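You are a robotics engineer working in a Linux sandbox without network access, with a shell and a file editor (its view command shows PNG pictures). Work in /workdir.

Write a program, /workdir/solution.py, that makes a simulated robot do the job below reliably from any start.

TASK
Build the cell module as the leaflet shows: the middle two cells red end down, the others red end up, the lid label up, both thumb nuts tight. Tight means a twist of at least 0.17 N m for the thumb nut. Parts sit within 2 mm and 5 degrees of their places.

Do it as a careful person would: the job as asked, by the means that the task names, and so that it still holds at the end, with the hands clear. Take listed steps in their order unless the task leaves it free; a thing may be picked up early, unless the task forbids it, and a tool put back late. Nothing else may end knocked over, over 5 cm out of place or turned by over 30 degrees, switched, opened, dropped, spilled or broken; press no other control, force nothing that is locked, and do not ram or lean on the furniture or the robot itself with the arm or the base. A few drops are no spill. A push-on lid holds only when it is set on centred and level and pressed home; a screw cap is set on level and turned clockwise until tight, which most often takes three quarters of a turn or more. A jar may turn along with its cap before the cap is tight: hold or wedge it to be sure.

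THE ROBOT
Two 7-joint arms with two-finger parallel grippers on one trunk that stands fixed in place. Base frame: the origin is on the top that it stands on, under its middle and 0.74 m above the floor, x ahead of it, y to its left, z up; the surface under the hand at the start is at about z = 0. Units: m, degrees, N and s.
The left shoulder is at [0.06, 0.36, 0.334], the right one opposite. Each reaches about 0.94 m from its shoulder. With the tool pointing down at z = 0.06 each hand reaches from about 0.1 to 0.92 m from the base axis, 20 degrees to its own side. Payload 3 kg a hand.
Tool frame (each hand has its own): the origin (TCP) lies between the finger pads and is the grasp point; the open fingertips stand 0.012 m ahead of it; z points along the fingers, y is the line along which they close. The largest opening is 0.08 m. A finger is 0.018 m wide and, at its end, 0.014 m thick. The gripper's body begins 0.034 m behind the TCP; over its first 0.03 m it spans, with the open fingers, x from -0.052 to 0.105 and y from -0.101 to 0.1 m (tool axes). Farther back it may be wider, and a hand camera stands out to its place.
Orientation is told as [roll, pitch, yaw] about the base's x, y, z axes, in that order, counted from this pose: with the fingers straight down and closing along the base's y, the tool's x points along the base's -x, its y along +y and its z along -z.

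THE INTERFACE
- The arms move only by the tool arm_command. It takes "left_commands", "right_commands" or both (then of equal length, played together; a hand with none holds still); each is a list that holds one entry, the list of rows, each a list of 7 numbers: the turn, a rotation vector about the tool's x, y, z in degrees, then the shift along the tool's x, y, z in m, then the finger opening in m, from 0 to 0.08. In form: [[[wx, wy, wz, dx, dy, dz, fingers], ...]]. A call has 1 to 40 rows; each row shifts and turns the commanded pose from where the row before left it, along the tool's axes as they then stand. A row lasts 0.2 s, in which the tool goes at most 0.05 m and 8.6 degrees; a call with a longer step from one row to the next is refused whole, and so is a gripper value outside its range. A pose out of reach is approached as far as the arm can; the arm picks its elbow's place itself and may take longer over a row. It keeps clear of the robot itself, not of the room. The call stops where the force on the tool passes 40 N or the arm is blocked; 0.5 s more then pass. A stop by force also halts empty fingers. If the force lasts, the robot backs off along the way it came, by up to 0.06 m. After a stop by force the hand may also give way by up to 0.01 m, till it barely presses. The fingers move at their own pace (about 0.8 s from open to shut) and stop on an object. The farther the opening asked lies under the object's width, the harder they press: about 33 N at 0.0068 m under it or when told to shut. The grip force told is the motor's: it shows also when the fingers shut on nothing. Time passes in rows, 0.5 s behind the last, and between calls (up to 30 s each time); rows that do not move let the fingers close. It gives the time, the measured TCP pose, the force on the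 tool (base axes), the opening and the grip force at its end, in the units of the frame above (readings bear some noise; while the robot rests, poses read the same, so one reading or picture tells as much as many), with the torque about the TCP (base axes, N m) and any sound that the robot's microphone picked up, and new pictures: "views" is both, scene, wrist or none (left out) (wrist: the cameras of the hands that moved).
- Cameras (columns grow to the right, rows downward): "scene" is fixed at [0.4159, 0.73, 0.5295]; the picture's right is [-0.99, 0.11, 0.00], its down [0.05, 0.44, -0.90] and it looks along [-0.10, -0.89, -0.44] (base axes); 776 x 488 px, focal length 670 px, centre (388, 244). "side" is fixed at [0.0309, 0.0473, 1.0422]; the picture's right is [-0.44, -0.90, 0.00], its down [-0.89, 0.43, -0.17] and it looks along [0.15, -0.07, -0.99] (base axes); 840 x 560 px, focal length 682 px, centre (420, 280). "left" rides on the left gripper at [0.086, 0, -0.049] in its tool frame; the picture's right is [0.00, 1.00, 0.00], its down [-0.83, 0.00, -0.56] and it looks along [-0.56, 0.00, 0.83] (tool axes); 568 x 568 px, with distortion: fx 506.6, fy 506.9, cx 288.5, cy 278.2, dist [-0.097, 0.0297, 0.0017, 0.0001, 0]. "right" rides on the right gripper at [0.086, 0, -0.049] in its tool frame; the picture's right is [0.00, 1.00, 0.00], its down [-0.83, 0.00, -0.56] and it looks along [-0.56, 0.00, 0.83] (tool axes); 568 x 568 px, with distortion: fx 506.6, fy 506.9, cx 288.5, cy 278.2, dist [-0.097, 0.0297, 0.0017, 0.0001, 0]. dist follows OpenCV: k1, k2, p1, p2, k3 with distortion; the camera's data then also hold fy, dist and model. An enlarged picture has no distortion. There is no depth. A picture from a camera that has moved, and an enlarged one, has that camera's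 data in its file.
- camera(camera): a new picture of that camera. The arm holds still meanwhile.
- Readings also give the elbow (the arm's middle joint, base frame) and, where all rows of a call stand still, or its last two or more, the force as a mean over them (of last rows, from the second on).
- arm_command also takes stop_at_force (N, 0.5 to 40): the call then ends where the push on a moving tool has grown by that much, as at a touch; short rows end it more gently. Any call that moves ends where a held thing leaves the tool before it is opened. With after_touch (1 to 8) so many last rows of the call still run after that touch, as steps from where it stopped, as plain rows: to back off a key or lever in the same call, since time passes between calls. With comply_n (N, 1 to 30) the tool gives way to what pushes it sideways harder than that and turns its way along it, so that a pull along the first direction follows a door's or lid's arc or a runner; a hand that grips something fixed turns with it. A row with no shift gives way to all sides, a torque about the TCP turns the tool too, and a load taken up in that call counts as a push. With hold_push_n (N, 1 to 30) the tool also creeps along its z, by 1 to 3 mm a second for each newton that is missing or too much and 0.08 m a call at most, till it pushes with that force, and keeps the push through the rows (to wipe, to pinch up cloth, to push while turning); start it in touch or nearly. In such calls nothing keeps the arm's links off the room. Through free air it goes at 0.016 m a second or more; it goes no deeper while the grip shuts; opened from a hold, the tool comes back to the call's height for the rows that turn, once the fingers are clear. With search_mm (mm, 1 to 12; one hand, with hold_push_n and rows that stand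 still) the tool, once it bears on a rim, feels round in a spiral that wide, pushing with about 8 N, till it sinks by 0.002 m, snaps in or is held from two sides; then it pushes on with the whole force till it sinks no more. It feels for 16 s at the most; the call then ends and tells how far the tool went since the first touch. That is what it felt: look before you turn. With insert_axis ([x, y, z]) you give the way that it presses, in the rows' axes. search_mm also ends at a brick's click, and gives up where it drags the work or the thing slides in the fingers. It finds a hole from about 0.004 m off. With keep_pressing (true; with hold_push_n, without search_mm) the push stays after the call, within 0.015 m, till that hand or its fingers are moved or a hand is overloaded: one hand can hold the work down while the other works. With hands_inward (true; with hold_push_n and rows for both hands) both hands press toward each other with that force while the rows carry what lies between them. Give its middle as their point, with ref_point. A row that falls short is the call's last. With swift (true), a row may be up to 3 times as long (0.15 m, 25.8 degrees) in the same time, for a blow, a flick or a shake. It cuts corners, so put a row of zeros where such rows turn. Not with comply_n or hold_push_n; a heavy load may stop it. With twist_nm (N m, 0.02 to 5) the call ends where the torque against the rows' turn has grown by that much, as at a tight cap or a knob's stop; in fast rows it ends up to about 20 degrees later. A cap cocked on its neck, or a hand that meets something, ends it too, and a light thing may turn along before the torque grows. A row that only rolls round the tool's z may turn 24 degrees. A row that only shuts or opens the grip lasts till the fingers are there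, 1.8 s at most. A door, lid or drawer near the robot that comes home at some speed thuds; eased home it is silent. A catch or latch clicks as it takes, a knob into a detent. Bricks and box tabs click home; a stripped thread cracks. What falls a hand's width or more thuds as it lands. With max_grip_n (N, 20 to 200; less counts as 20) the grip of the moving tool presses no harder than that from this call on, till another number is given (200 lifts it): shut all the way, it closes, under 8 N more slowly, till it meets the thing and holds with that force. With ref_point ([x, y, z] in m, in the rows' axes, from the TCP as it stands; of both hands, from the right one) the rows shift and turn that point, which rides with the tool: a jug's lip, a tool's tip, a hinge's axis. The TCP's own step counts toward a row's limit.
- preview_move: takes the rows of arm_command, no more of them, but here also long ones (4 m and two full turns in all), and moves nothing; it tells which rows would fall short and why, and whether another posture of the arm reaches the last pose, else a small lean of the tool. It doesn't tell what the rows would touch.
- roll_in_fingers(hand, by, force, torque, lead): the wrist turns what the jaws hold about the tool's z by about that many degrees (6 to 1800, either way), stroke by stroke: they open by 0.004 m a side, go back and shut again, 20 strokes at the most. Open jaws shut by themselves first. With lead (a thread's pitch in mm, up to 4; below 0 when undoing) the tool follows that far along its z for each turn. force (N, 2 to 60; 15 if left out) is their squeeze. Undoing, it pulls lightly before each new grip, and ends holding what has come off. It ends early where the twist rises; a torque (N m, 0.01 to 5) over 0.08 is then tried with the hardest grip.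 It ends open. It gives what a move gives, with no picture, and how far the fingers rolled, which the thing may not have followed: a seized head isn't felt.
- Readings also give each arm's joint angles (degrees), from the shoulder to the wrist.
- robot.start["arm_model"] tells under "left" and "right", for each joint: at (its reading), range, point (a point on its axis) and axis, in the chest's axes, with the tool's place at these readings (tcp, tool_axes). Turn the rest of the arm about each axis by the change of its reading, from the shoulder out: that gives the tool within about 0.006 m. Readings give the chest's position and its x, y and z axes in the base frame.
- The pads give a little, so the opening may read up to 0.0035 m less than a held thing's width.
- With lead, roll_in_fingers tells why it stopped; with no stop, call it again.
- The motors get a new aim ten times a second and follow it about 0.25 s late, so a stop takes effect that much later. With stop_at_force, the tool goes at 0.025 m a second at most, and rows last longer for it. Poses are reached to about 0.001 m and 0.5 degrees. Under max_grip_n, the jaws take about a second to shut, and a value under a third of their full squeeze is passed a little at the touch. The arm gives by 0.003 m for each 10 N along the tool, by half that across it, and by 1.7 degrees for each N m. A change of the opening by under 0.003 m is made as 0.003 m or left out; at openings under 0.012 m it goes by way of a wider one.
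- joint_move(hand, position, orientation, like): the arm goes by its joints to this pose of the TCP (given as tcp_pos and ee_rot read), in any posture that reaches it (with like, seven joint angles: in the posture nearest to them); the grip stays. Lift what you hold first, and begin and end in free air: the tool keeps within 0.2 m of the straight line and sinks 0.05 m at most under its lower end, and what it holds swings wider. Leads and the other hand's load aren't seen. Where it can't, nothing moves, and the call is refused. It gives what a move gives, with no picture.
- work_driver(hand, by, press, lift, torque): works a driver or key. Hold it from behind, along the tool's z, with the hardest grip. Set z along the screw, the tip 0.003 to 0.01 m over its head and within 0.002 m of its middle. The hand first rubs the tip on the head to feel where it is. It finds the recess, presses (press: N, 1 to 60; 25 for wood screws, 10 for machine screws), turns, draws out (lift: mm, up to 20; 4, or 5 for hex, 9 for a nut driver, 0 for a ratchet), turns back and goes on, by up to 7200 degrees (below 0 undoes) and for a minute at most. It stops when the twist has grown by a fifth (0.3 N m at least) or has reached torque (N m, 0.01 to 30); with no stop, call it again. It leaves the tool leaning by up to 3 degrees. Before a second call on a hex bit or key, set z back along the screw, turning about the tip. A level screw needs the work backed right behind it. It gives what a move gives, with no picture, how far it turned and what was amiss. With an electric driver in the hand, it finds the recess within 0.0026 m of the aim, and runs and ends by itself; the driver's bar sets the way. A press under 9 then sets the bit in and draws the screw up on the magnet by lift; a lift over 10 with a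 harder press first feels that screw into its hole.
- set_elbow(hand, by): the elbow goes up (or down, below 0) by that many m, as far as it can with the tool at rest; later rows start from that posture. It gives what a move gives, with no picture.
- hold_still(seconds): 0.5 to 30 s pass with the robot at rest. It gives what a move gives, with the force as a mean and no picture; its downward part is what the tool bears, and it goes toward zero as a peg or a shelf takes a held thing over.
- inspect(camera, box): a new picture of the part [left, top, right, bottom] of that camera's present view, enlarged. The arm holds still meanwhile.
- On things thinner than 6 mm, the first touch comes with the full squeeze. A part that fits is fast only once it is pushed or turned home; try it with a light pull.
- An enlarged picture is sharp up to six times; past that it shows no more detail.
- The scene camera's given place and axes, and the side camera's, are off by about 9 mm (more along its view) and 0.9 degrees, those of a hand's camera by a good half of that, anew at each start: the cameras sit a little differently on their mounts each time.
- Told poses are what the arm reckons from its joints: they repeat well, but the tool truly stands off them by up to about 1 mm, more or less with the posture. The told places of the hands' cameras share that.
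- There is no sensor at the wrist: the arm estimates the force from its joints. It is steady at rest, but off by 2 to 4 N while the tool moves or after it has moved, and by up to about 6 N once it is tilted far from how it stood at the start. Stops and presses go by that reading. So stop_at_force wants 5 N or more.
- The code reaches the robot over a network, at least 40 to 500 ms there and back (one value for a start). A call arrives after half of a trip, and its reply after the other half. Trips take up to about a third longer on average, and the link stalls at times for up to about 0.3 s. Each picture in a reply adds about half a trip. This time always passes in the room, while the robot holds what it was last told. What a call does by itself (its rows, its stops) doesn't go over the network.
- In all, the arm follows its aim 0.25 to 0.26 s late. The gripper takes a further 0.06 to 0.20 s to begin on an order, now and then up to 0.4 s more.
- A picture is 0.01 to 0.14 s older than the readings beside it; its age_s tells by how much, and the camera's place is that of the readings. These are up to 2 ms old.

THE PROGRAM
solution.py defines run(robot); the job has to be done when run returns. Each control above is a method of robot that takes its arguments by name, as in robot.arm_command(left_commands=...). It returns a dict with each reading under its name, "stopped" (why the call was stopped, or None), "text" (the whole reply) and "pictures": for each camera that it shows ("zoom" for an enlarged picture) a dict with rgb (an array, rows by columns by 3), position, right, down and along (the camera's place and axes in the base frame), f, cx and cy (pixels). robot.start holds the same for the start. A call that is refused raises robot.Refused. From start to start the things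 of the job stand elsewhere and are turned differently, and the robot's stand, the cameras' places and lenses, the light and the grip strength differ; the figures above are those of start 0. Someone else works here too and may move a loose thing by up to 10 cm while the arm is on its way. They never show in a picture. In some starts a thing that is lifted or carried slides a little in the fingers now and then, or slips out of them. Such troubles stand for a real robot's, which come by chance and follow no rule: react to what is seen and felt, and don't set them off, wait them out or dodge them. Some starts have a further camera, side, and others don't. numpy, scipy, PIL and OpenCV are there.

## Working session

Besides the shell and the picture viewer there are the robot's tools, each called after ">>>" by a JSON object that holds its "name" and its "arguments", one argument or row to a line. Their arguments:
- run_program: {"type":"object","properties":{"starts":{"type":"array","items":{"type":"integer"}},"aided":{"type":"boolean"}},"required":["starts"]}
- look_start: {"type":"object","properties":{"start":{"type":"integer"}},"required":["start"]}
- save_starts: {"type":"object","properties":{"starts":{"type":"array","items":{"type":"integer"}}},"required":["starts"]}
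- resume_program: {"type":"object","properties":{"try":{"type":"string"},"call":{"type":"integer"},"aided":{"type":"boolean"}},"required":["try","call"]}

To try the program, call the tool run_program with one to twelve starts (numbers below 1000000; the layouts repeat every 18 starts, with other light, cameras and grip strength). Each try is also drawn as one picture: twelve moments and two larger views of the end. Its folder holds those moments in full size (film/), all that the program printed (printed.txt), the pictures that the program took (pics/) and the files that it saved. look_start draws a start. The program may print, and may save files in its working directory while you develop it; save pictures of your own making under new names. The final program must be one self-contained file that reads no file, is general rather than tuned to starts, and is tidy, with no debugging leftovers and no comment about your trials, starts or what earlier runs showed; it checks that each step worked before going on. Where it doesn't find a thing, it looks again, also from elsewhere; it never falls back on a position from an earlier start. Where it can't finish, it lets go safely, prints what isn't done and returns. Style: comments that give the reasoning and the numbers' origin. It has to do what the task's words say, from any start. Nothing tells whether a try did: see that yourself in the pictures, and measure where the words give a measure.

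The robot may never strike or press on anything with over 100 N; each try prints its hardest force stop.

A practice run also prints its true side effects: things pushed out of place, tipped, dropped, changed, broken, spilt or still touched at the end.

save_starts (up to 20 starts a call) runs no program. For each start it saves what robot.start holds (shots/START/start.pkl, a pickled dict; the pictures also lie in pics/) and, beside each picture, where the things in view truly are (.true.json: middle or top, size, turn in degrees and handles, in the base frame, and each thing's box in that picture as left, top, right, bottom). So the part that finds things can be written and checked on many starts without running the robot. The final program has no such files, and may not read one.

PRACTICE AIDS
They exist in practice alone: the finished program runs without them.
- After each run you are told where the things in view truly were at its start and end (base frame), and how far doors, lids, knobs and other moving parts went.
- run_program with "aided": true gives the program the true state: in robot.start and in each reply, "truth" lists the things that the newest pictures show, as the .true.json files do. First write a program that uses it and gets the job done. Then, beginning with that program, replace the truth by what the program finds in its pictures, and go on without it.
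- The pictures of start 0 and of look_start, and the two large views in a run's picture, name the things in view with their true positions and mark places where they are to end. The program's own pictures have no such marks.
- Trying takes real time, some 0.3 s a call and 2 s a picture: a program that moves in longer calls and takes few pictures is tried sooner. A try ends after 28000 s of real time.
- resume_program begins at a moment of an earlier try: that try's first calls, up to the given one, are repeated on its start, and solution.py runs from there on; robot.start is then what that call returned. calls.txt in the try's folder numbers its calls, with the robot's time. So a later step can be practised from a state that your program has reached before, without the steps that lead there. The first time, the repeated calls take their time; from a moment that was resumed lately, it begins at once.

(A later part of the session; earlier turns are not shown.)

View /workdir/v/scene0.jpg

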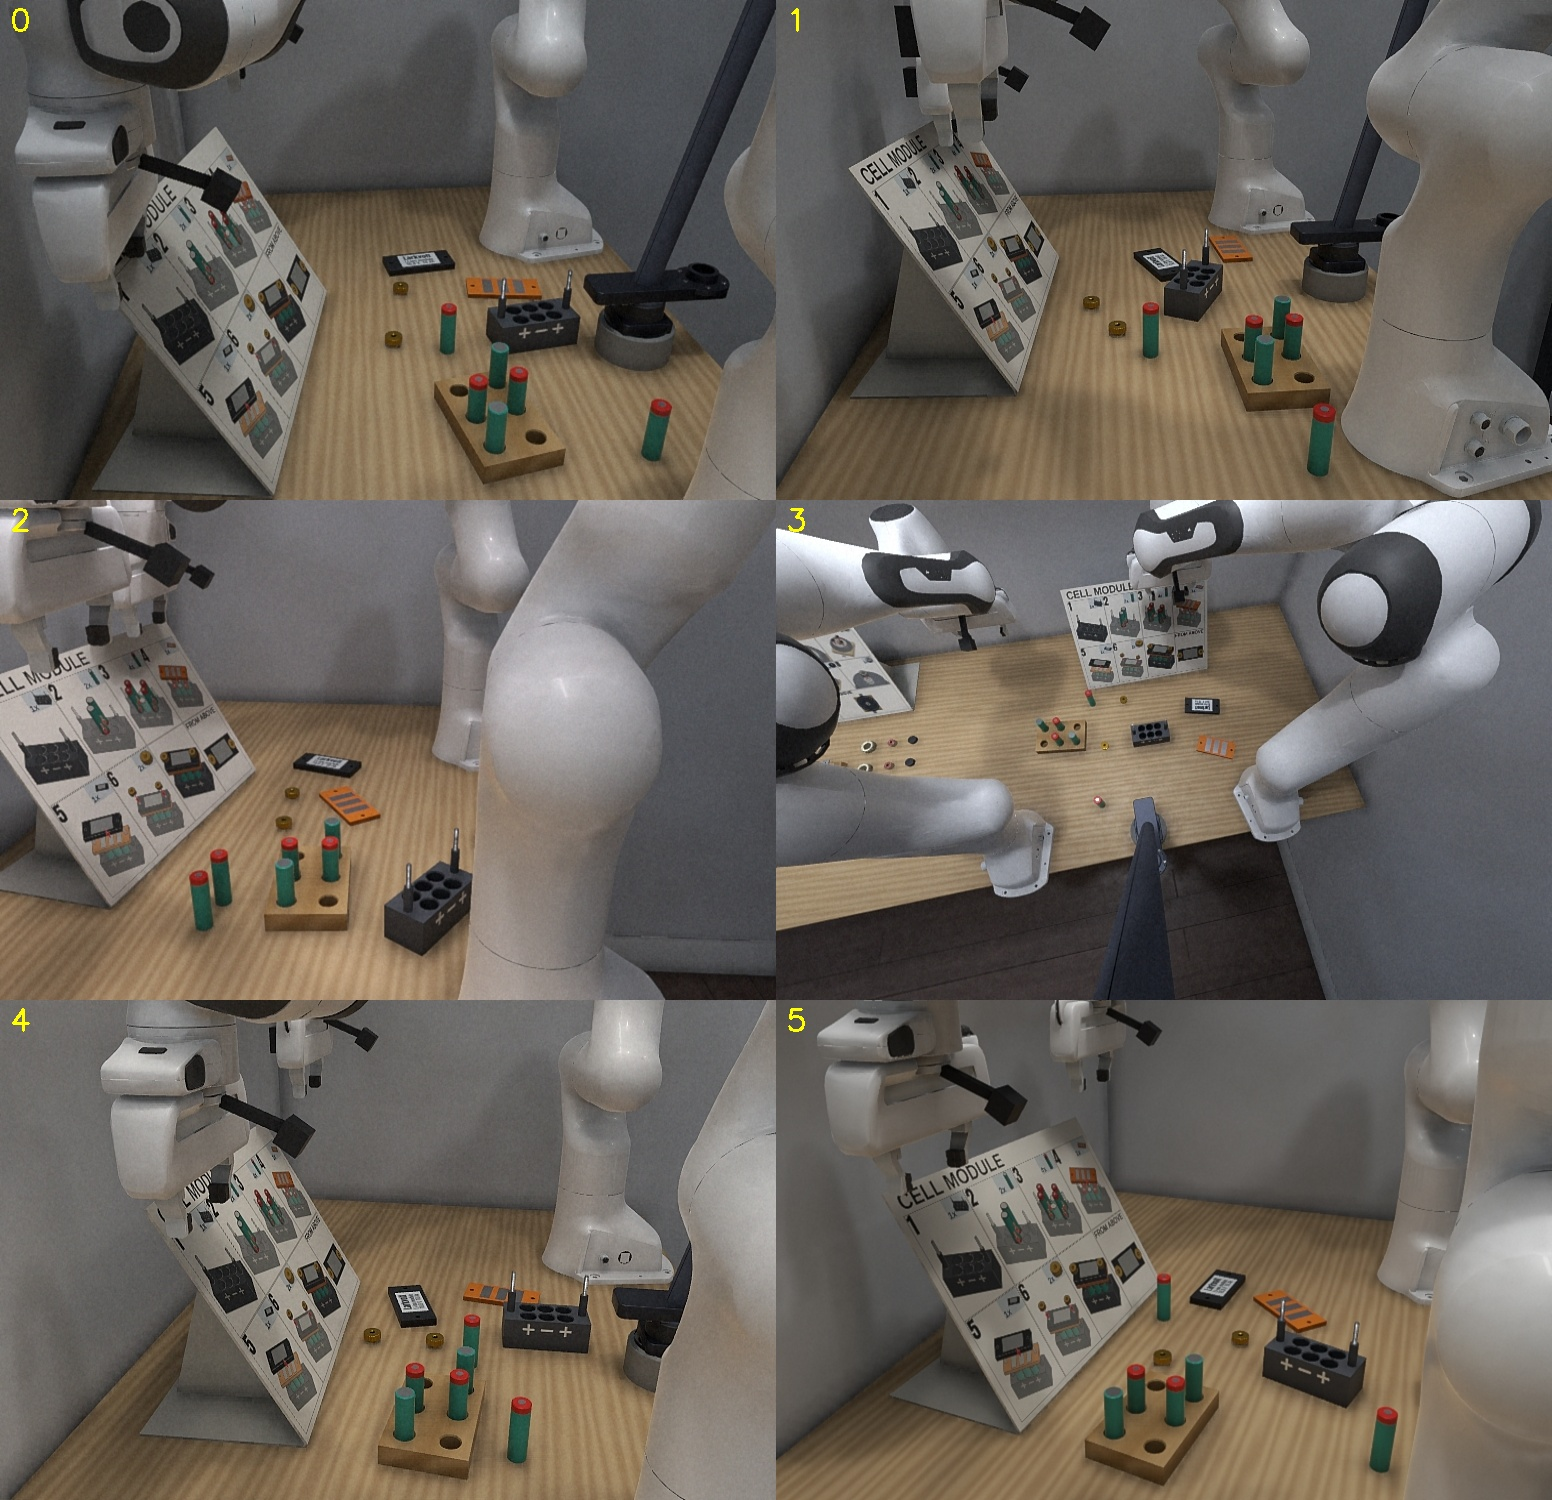

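View /workdir/v/scene1.jpg

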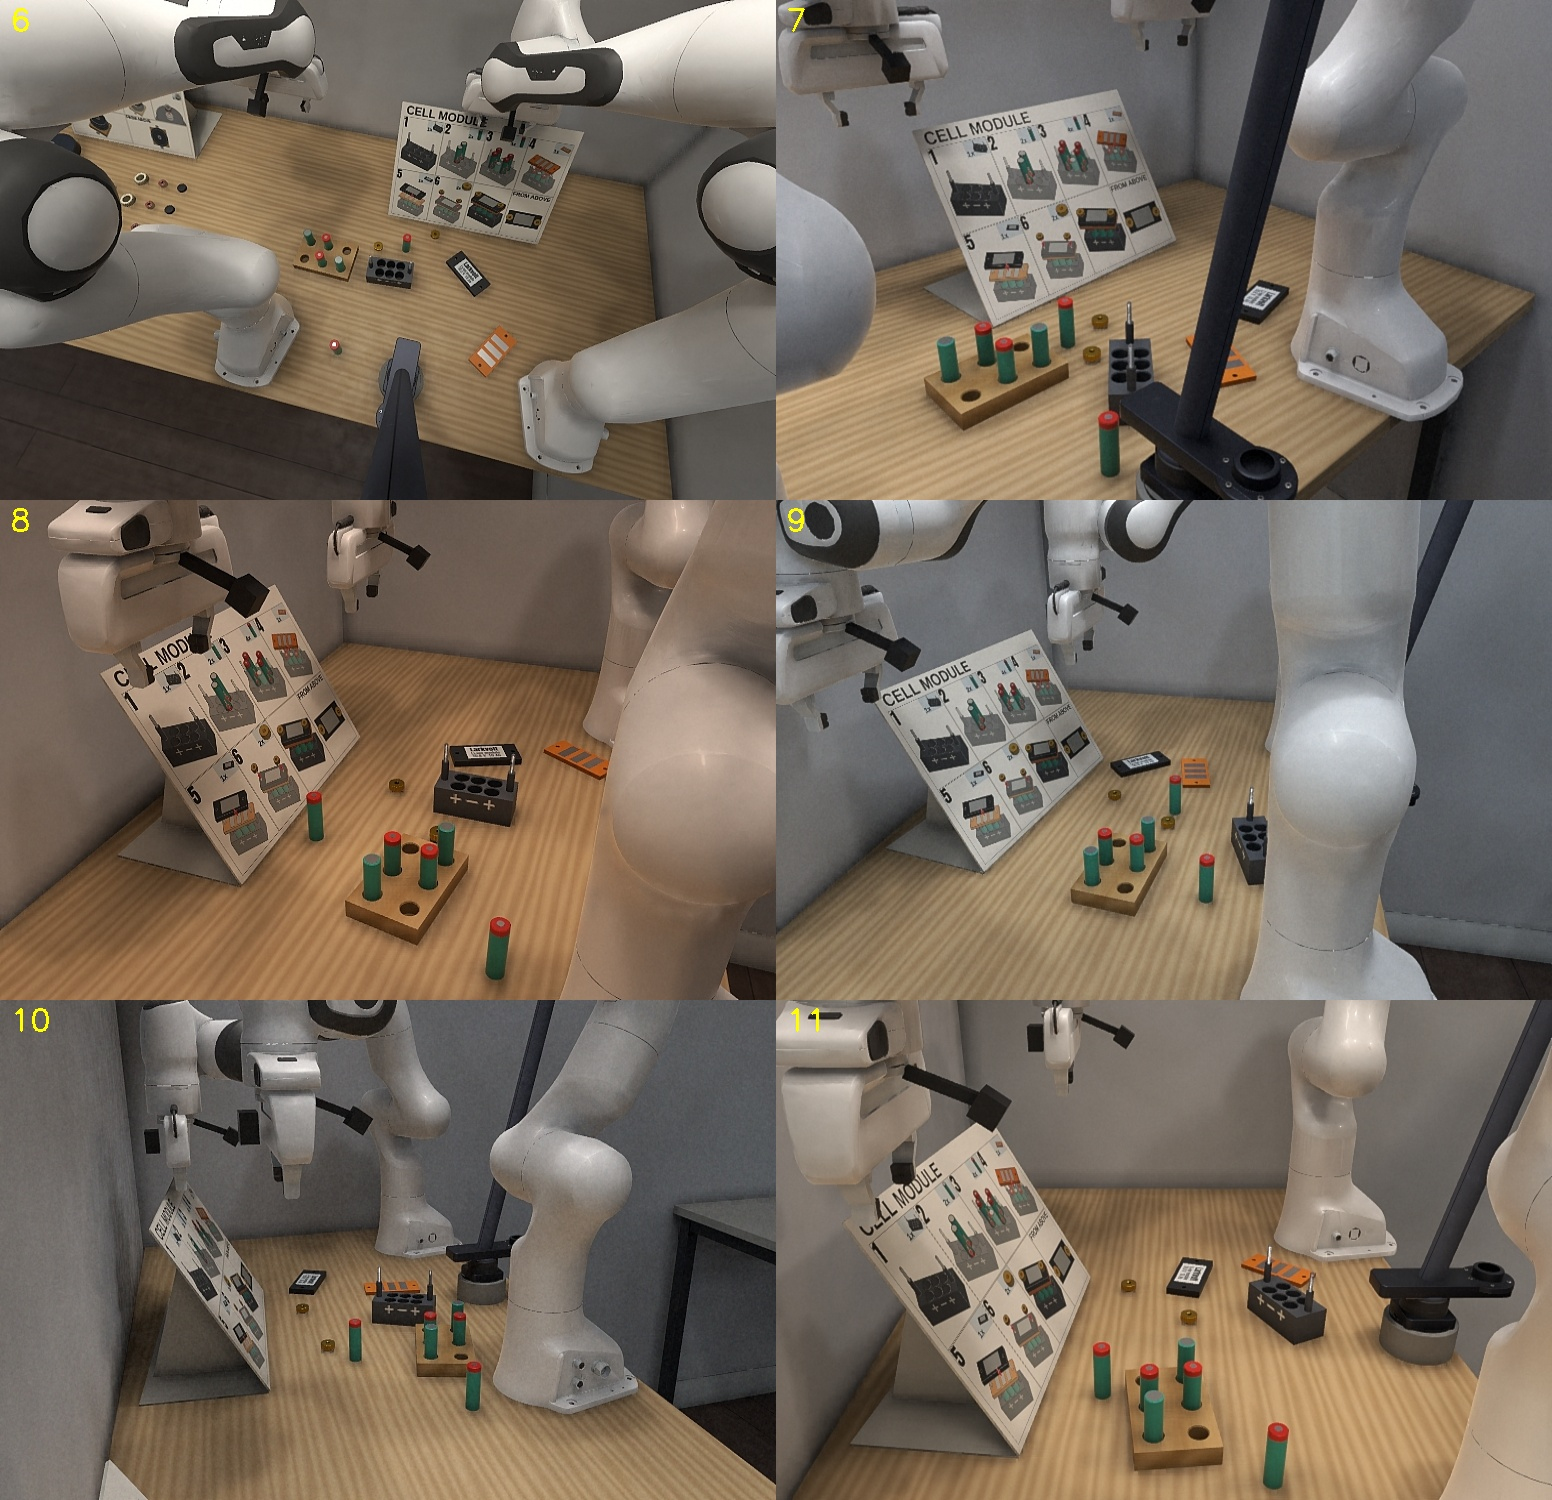

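View /workdir/v/scene2.jpg

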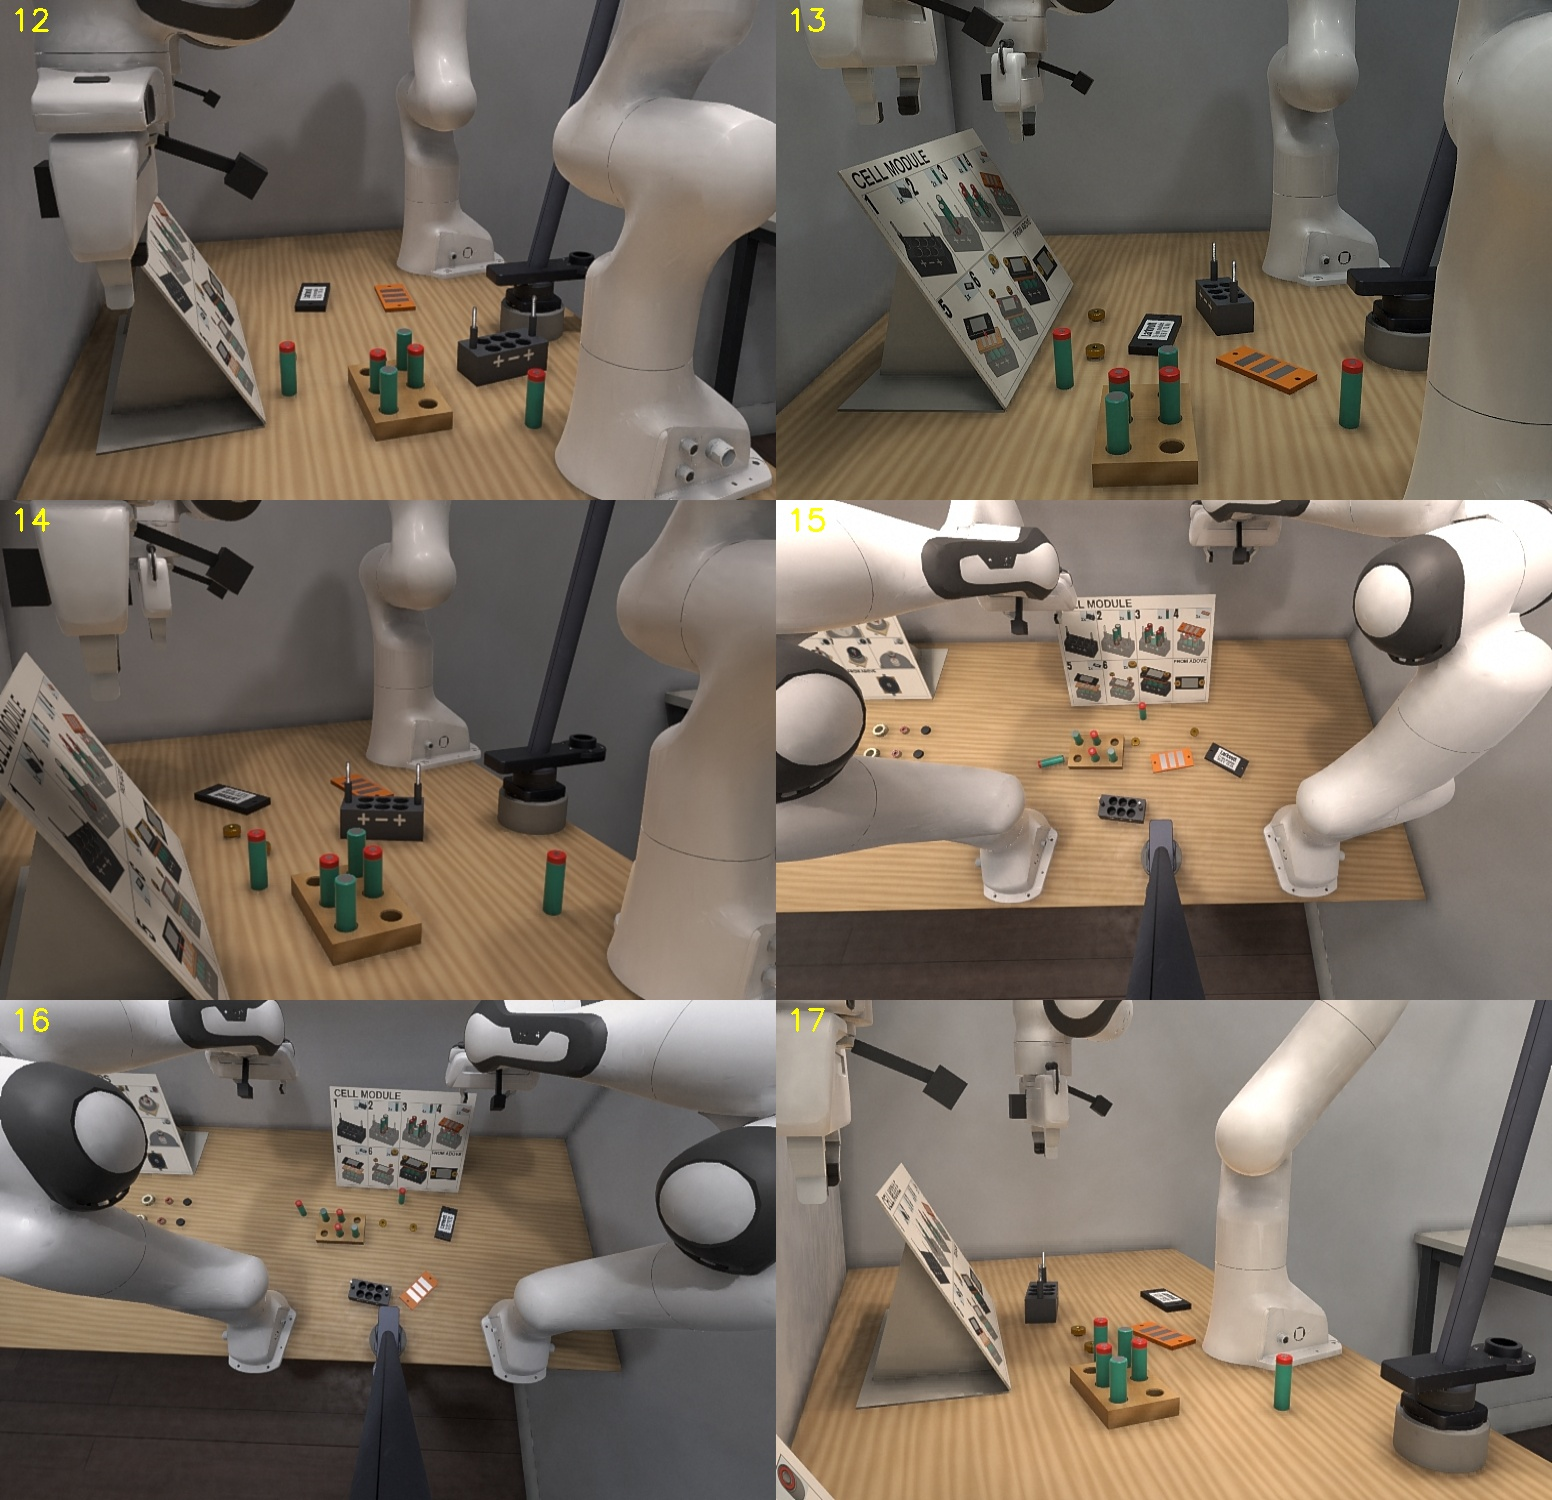

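```bash
cd /workdir; mkdir -p dev; cat > dev/base.py <<'E'
import numpy as np, cv2, json, pickle
from scipy.spatial.transform import Rotation as Rot
R0=np.diag([-1.,1.,-1.])
def rot_of(rpy): return Rot.from_euler('xyz',rpy,degrees=True).as_matrix()@R0
def rpy_of(R): return Rot.from_matrix(R@R0).as_euler('xyz',degrees=True)
class B:
    def __init__(s,robot):
        s.r=robot; s.last=robot.start; s.n=0
        s.open={h:min(0.08,robot.start[h+'_opening']) for h in('left','right')}
    def pose(s,h): return np.array(s.last[h+'_tcp_pos']),rot_of(s.last[h+'_ee_rot'])
    def rows(s,p0,Ra,p1,Rb,o,step=0.04,deg=8):
        rv=Rot.from_matrix(Ra.T@Rb).as_rotvec()
        n=int(max(1,np.ceil(np.linalg.norm(p1-p0)/step),np.ceil(np.degrees(np.linalg.norm(rv))/deg)))
        out=[];R=Ra
        for i in range(n):
            out.append([*np.degrees(rv/n),*(R.T@(p1-p0)/n),o]); R=R@Rot.from_rotvec(rv/n).as_matrix()
        return [[float(x) for x in r] for r in out]
    def go(s,h,p,R=None,o=None,step=0.04,deg=8,**k):
        p0,Ra=s.pose(h)
        if R is None:R=Ra
        if o is not None:s.open[h]=o
        rows=s.rows(p0,Ra,np.array(p,float),R,s.open[h],step,deg)
        while rows:
            s.last=s.r.arm_command(**{h+'_commands':[rows[:40]]},**k); rows=rows[40:]
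            if s.last['stopped']:break
        p1,R1=s.pose(h)
        print('go',h,np.round(p,4),'->',p1,s.last[h+'_ee_rot'],'err',np.round((p1-p)*1000,1),'F',s.last[h+'_ft_force'],'o',s.last[h+'_opening'],s.last[h+'_grip_force'],'t',s.last['clock'],s.last['stopped'])
        return s.last
    def save(s,pic,name):
        pickle.dump(pic,open(name+'.pkl','wb'))
E
cat dev/base.py > solution.py; cat >> solution.py <<'E'
def run(robot):
    b=B(robot)
    print(robot.start.keys())
    r=b.go('left',[0.5,0.25,0.36])
    print(r['text']); print(r.keys())
    b.go('left',[0.36,0.3,0.36])
    b.go('right',[0.4,-0.3,0.4])
    b.go('right',[0.32,-0.02,0.36],rot_of([0,-20,0]))
    r=robot.camera(camera='right'); print(r['text']); print(r.keys())
    for box in ([0,40,290,330],[280,40,568,330],[0,250,290,540],[280,250,568,540]):
        r=robot.inspect(camera='right',box=box)
    print(r['text']); print({k:(v if k!='rgb' else v.shape) for k,v in r['pictures']['zoom'].items()})
    b.go('right',[0.2,-0.18,0.25],rot_of([0,0,0]))
    robot.camera(camera='right')
    b.go('right',[0.16,-0.04,0.2],rot_of([0,0,90]))
    r=robot.camera(camera='right')
    print(r['text'])
    r=robot.inspect(camera='right',box=[142,0,426,284])
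    r=robot.inspect(camera='scene',box=[470,240,600,360])
    r=robot.inspect(camera='scene',box=[370,230,470,350])
E
```

```text
(no output)
```

>>> {"name": "run_program", "arguments": {
  "starts": [0],
  "aided": true
}}

```text
start 0: the program ran to its end; ended at 18 s after 16 calls; force stops 0; side effects: none; picture: runs/002_start0/film.png
truly, at the start (base frame, m): cell case middle [0.132, -0.04, 0.051], turned 8.0 degrees; battery cell middle [0.066, 0.198, 0.035], turned 142.0 degrees; battery cell middle [0.206, 0.134, 0.041], turned -79.0 degrees; battery cell middle [0.245, 0.192, 0.041], turned -79.0 degrees; battery cell middle [0.215, 0.084, 0.041], turned -79.0 degrees; battery cell middle [0.255, 0.143, 0.041], turned -79.0 degrees; battery cell middle [0.256, -0.024, 0.035], turned 134.0 degrees; contact plate middle [0.136, -0.18, 0.004], turned -8.0 degrees; module lid middle [0.259, -0.279, 0.006], turned -173.0 degrees; thumb nut middle [0.301, -0.192, 0.007], turned -126.0 degrees; thumb nut middle [0.328, -0.05, 0.007], turned -87.0 degrees; leaflet middle [0.546, -0.005, 0.133], turned -99.0 degrees; cell block middle [0.23, 0.138, 0.012], turned -79.0 degrees
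truly, at the end (base frame, m): cell case middle [0.132, -0.04, 0.051], turned 8.0 degrees; battery cell middle [0.066, 0.198, 0.035], turned 142.0 degrees; battery cell middle [0.206, 0.134, 0.041], turned -79.0 degrees; battery cell middle [0.245, 0.192, 0.041], turned -79.0 degrees; battery cell middle [0.215, 0.084, 0.041], turned -79.0 degrees; battery cell middle [0.255, 0.143, 0.041], turned -79.0 degrees; battery cell middle [0.256, -0.024, 0.035], turned 134.0 degrees; contact plate middle [0.136, -0.18, 0.004], turned -8.0 degrees; module lid middle [0.259, -0.279, 0.006], turned -173.0 degrees; thumb nut middle [0.301, -0.192, 0.007], turned -126.0 degrees; thumb nut middle [0.328, -0.05, 0.007], turned -87.0 degrees; cell block middle [0.23, 0.138, 0.012], turned -79.0 degrees; leaflet middle [0.546, -0.005, 0.133], turned -99.0 degrees
 'right_grip_force', 'right_joint angles', 'right_elbow', 'chest position', 'chest axes', 'truth', 'pictures', 'arm_model'])
go left [0.5  0.25 0.36] -> [0.5001 0.2499 0.3597] [-0.1, -0.2, 0.1] err [ 0.1 -0.1 -0.3] F [0.1, -2.0, -0.1] o 0.0801 0.0 t 1.5 None
clock: 1.5
left_tcp_pos: [0.5001, 0.2499, 0.3597]
left_ee_rot: [-0.1, -0.2, 0.1]
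left_ft_force: [0.1, -2.0, -0.1]
left_torque: [0.11, -0.09, -0.08]
left_opening: 0.0801
left_grip_force: 0.0
left_joint angles: [10.3, -17.6, 3.4, 133.5, 1.3, 63.8, 13.1]
left_elbow: [0.0421, 0.3579, 0.6599]
right_tcp_pos: [0.5455, -0.3528, 0.3067]
right_ee_rot: [0.0, 0.1, 0.0]
right_ft_force: [0.0, 0.3, 0.0]
right_torque: [0.01, 0.06, -0.02]
right_opening: 0.0801
right_grip_force: 0.0
right_joint angles: [0.9, -8.9, 0.0, 132.7, 0.0, 56.3, 0.9]
right_elbow: [0.093, -0.36, 0.659]
left joints allow a turn about the tool's z of: [230.0, -110.0]
chest position: [-0.0001, -0.0001, 0.334]
chest axes: [[1.0, 0.0001, 0.0], [-0.0001, 1.0, 0.0], [0.0, 0.0, 1.0]]
dict_keys(['stopped', 'text', 'clock', 'left_tcp_pos', 'left_ee_rot', 'left_ft_force', 'left_torque', 'left_opening', 'left_grip_force', 'left_joint angles', 'left_elbow', 'right_tcp_pos', 'right_ee_rot', 'right_ft_force', 'right_torque', 'right_opening', 'right_grip_force', 'right_joint angles', 'right_elbow', "left joints allow a turn about the tool's z of", 'chest position', 'chest axes', 'truth', 'pictures'])
go left [0.36 0.3  0.36] -> [0.3599 0.2999 0.3599] [-0.2, -0.2, 0.0] err [-0.1 -0.1 -0.1] F [0.5, -0.6, 0.0] o 0.0801 0.0 t 3.2 None
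go right [ 0.4 -0.3  0.4] -> [ 0.3993 -0.3     0.3989] [0.0, -0.2, -0.1] err [-0.7  0.  -1.1] F [-0.5, -0.1, 0.9] o 0.0801 0.1 t 5.0 None
go right [ 0.32 -0.02  0.36] -> [ 0.3191 -0.0201  0.361 ] [-0.2, -19.5, -0.2] err [-0.9 -0.1  1. ] F [0.1, 0.3, -1.4] o 0.0801 0.1 t 7.5 None
taken
dict_keys(['stopped', 'text', 'taken', 'truth', 'pictures'])
1.87 times; it has an f, cx and cy of its own
{'position': array([ 0.2226, -0.0216,  0.3783]), 'right': array([ 1.3e-03,  1.0e+00, -1.0e-04]), 'down': array([ 5.923e-01, -7.000e-04,  8.057e-01]), 'along': array([ 0.8057, -0.001 , -0.5923]), 'f': 948.5, 'cx': 17.4, 'cy': 54.8, 'age_s': 0.038, 'rgb': (568, 568, 3)}
go right [ 0.2  -0.18  0.25] -> [ 0.2019 -0.1803  0.2492] [0.2, -0.5, 0.6] err [ 1.9 -0.3 -0.8] F [-0.2, 0.8, -0.3] o 0.0801 0.1 t 12.4 None
go right [ 0.16 -0.04  0.2 ] -> [ 0.1599 -0.0404  0.2007] [0.2, 0.0, 89.9] err [-0.1 -0.4  0.7] F [-0.4, 0.1, 2.7] o 0.0801 0.0 t 16.1 None
taken
```

```bash
cd /workdir; ls -R runs/002_start0; cat runs/002_start0/calls.txt | cut -c1-250; cat runs/002_start0/pics/*zoom*.json | head -c 1500
```

```text
runs/002_start0:
calls.txt
film
film.png
pics
printed.txt
solution.py

runs/002_start0/film:
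00_0s.png
01_0s.png
02_5s.png
03_5s.png
04_5s.png
05_12s.png
06_12s.png
07_18s.png
08_18s.png
09_18s.png
10_18s.png
11_18s.png

runs/002_start0/pics:
000_left.json
000_left.png
000_right.json
000_right.png
000_scene.json
000_scene.png
000_side.json
000_side.png
006_right.json
006_right.png
007_zoom.json
007_zoom.png
008_zoom.json
008_zoom.png
009_zoom.json
009_zoom.png
010_zoom.json
010_zoom.png
013_right.json
013_right.png
015_right.json
015_right.png
016_zoom.json
016_zoom.png
017_zoom.json
017_zoom.png
019_zoom.json
019_zoom.png
1 1.5 s arm_command
2 3.2 s arm_command
3 5.0 s arm_command
4 7.5 s arm_command
5 7.8 s camera
6 8.3 s inspect
7 8.9 s inspect
8 9.4 s inspect
9 9.9 s inspect
10 12.4 s arm_command
11 12.7 s camera
12 16.1 s arm_command
13 16.5 s camera
14 17.0 s inspect
15 17.5 s inspect
16 18.1 s inspect
{"position": [0.2225, -0.0216, 0.3782], "right": [0.0011, 1.0, 0.0], "down": [0.5923, -0.0007, 0.8057], "along": [0.8057, -0.0008, -0.5923], "f": 943.1, "cx": 565.0, "cy": 468.1, "age_s": 0.026}{"position": [0.2226, -0.0216, 0.3782], "right": [0.0013, 1.0, -0.0001], "down": [0.5923, -0.0007, 0.8057], "along": [0.8057, -0.001, -0.5923], "f": 948.0, "cx": 17.4, "cy": 468.7, "age_s": 0.045}{"position": [0.2226, -0.0216, 0.3782], "right": [0.0013, 1.0, -0.0001], "down": [0.5923, -0.0007, 0.8057], "along": [0.8057, -0.001, -0.5923], "f": 943.7, "cx": 565.0, "cy": 55.7, "age_s": 0.029}{"position": [0.2226, -0.0216, 0.3783], "right": [0.0013, 1.0, -0.0001], "down": [0.5923, -0.0007, 0.8057], "along": [0.8057, -0.001, -0.5923], "f": 948.5, "cx": 17.4, "cy": 54.8, "age_s": 0.038}{"position": [0.161, -0.1274, 0.2492], "right": [-1.0, 0.0026, 0.005], "down": [0.0049, 0.8278, 0.561], "along": [-0.0027, 0.561, -0.8278], "f": 975.8, "cx": 293.1, "cy": 556.7, "age_s": 0.032}{"position":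 [0.4159, 0.73, 0.5295], "right": [-0.9941, 0.1089, 0.0], "down": [0.0481, 0.4393, -0.897], "along": [-0.0977, -0.8917, -0.4419], "f": 2726.2, "cx": -209.8, "cy": 16.3, "age_s": 0.083}{"position": [0.4159, 0.73, 0.5295], "right": [-0.9941, 0.1089, 0.0], "down": [0.0481, 0.4393, -0.897], "along": [-0.0977, -0.8917, -0.4419], "f": 2726.2, "cx": 257.9, "cy": 56.9, "age_s": 0.088}
```

View /workdir/runs/002_start0/film.png

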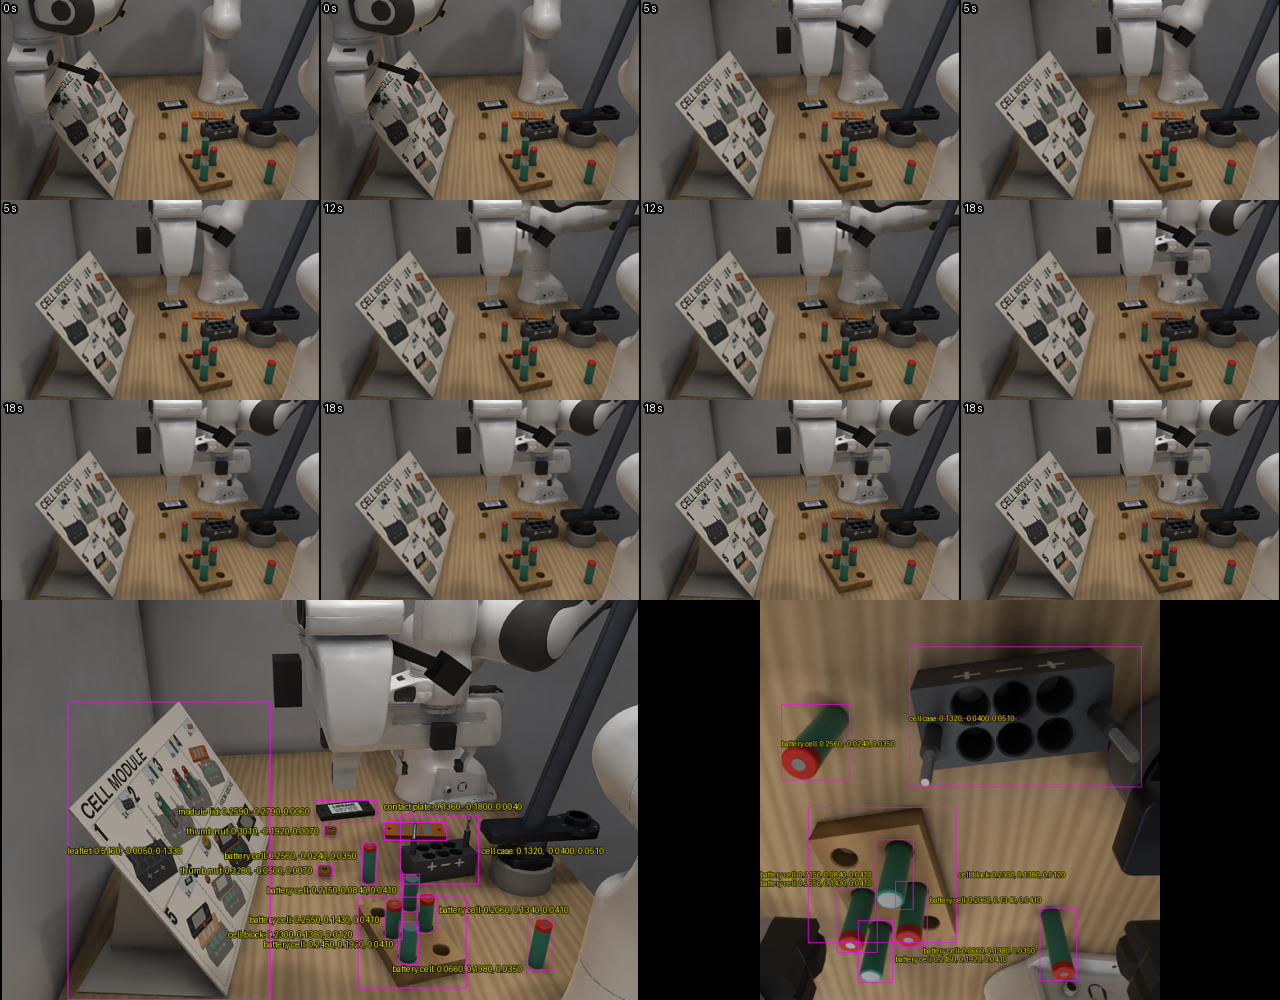

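```bash
cd /workdir; python3 -c "
import cv2,numpy as np
d='runs/002_start0/pics/'
r=lambda n:cv2.imread(d+n+'.png')
a=[cv2.rotate(r(n),cv2.ROTATE_180) if 0 else r(n) for n in ('007_zoom','008_zoom','009_zoom','010_zoom')]
print([x.shape for x in a])
a=[cv2.resize(x,(568,568)) for x in a]
m=np.vstack([np.hstack(a[:2]),np.hstack(a[2:])])
cv2.imwrite('v/a.png',cv2.rotate(m,cv2.ROTATE_180))
a=[r(n) for n in ('013_right','016_zoom','017_zoom','019_zoom')]
a=[cv2.resize(x,(568,568)) for x in a]
m=np.vstack([np.hstack(a[:2]),np.hstack(a[2:])])
cv2.imwrite('v/b.png',m)
"
```

```text
[(568, 568, 3), (568, 568, 3), (568, 568, 3), (568, 568, 3)]
```

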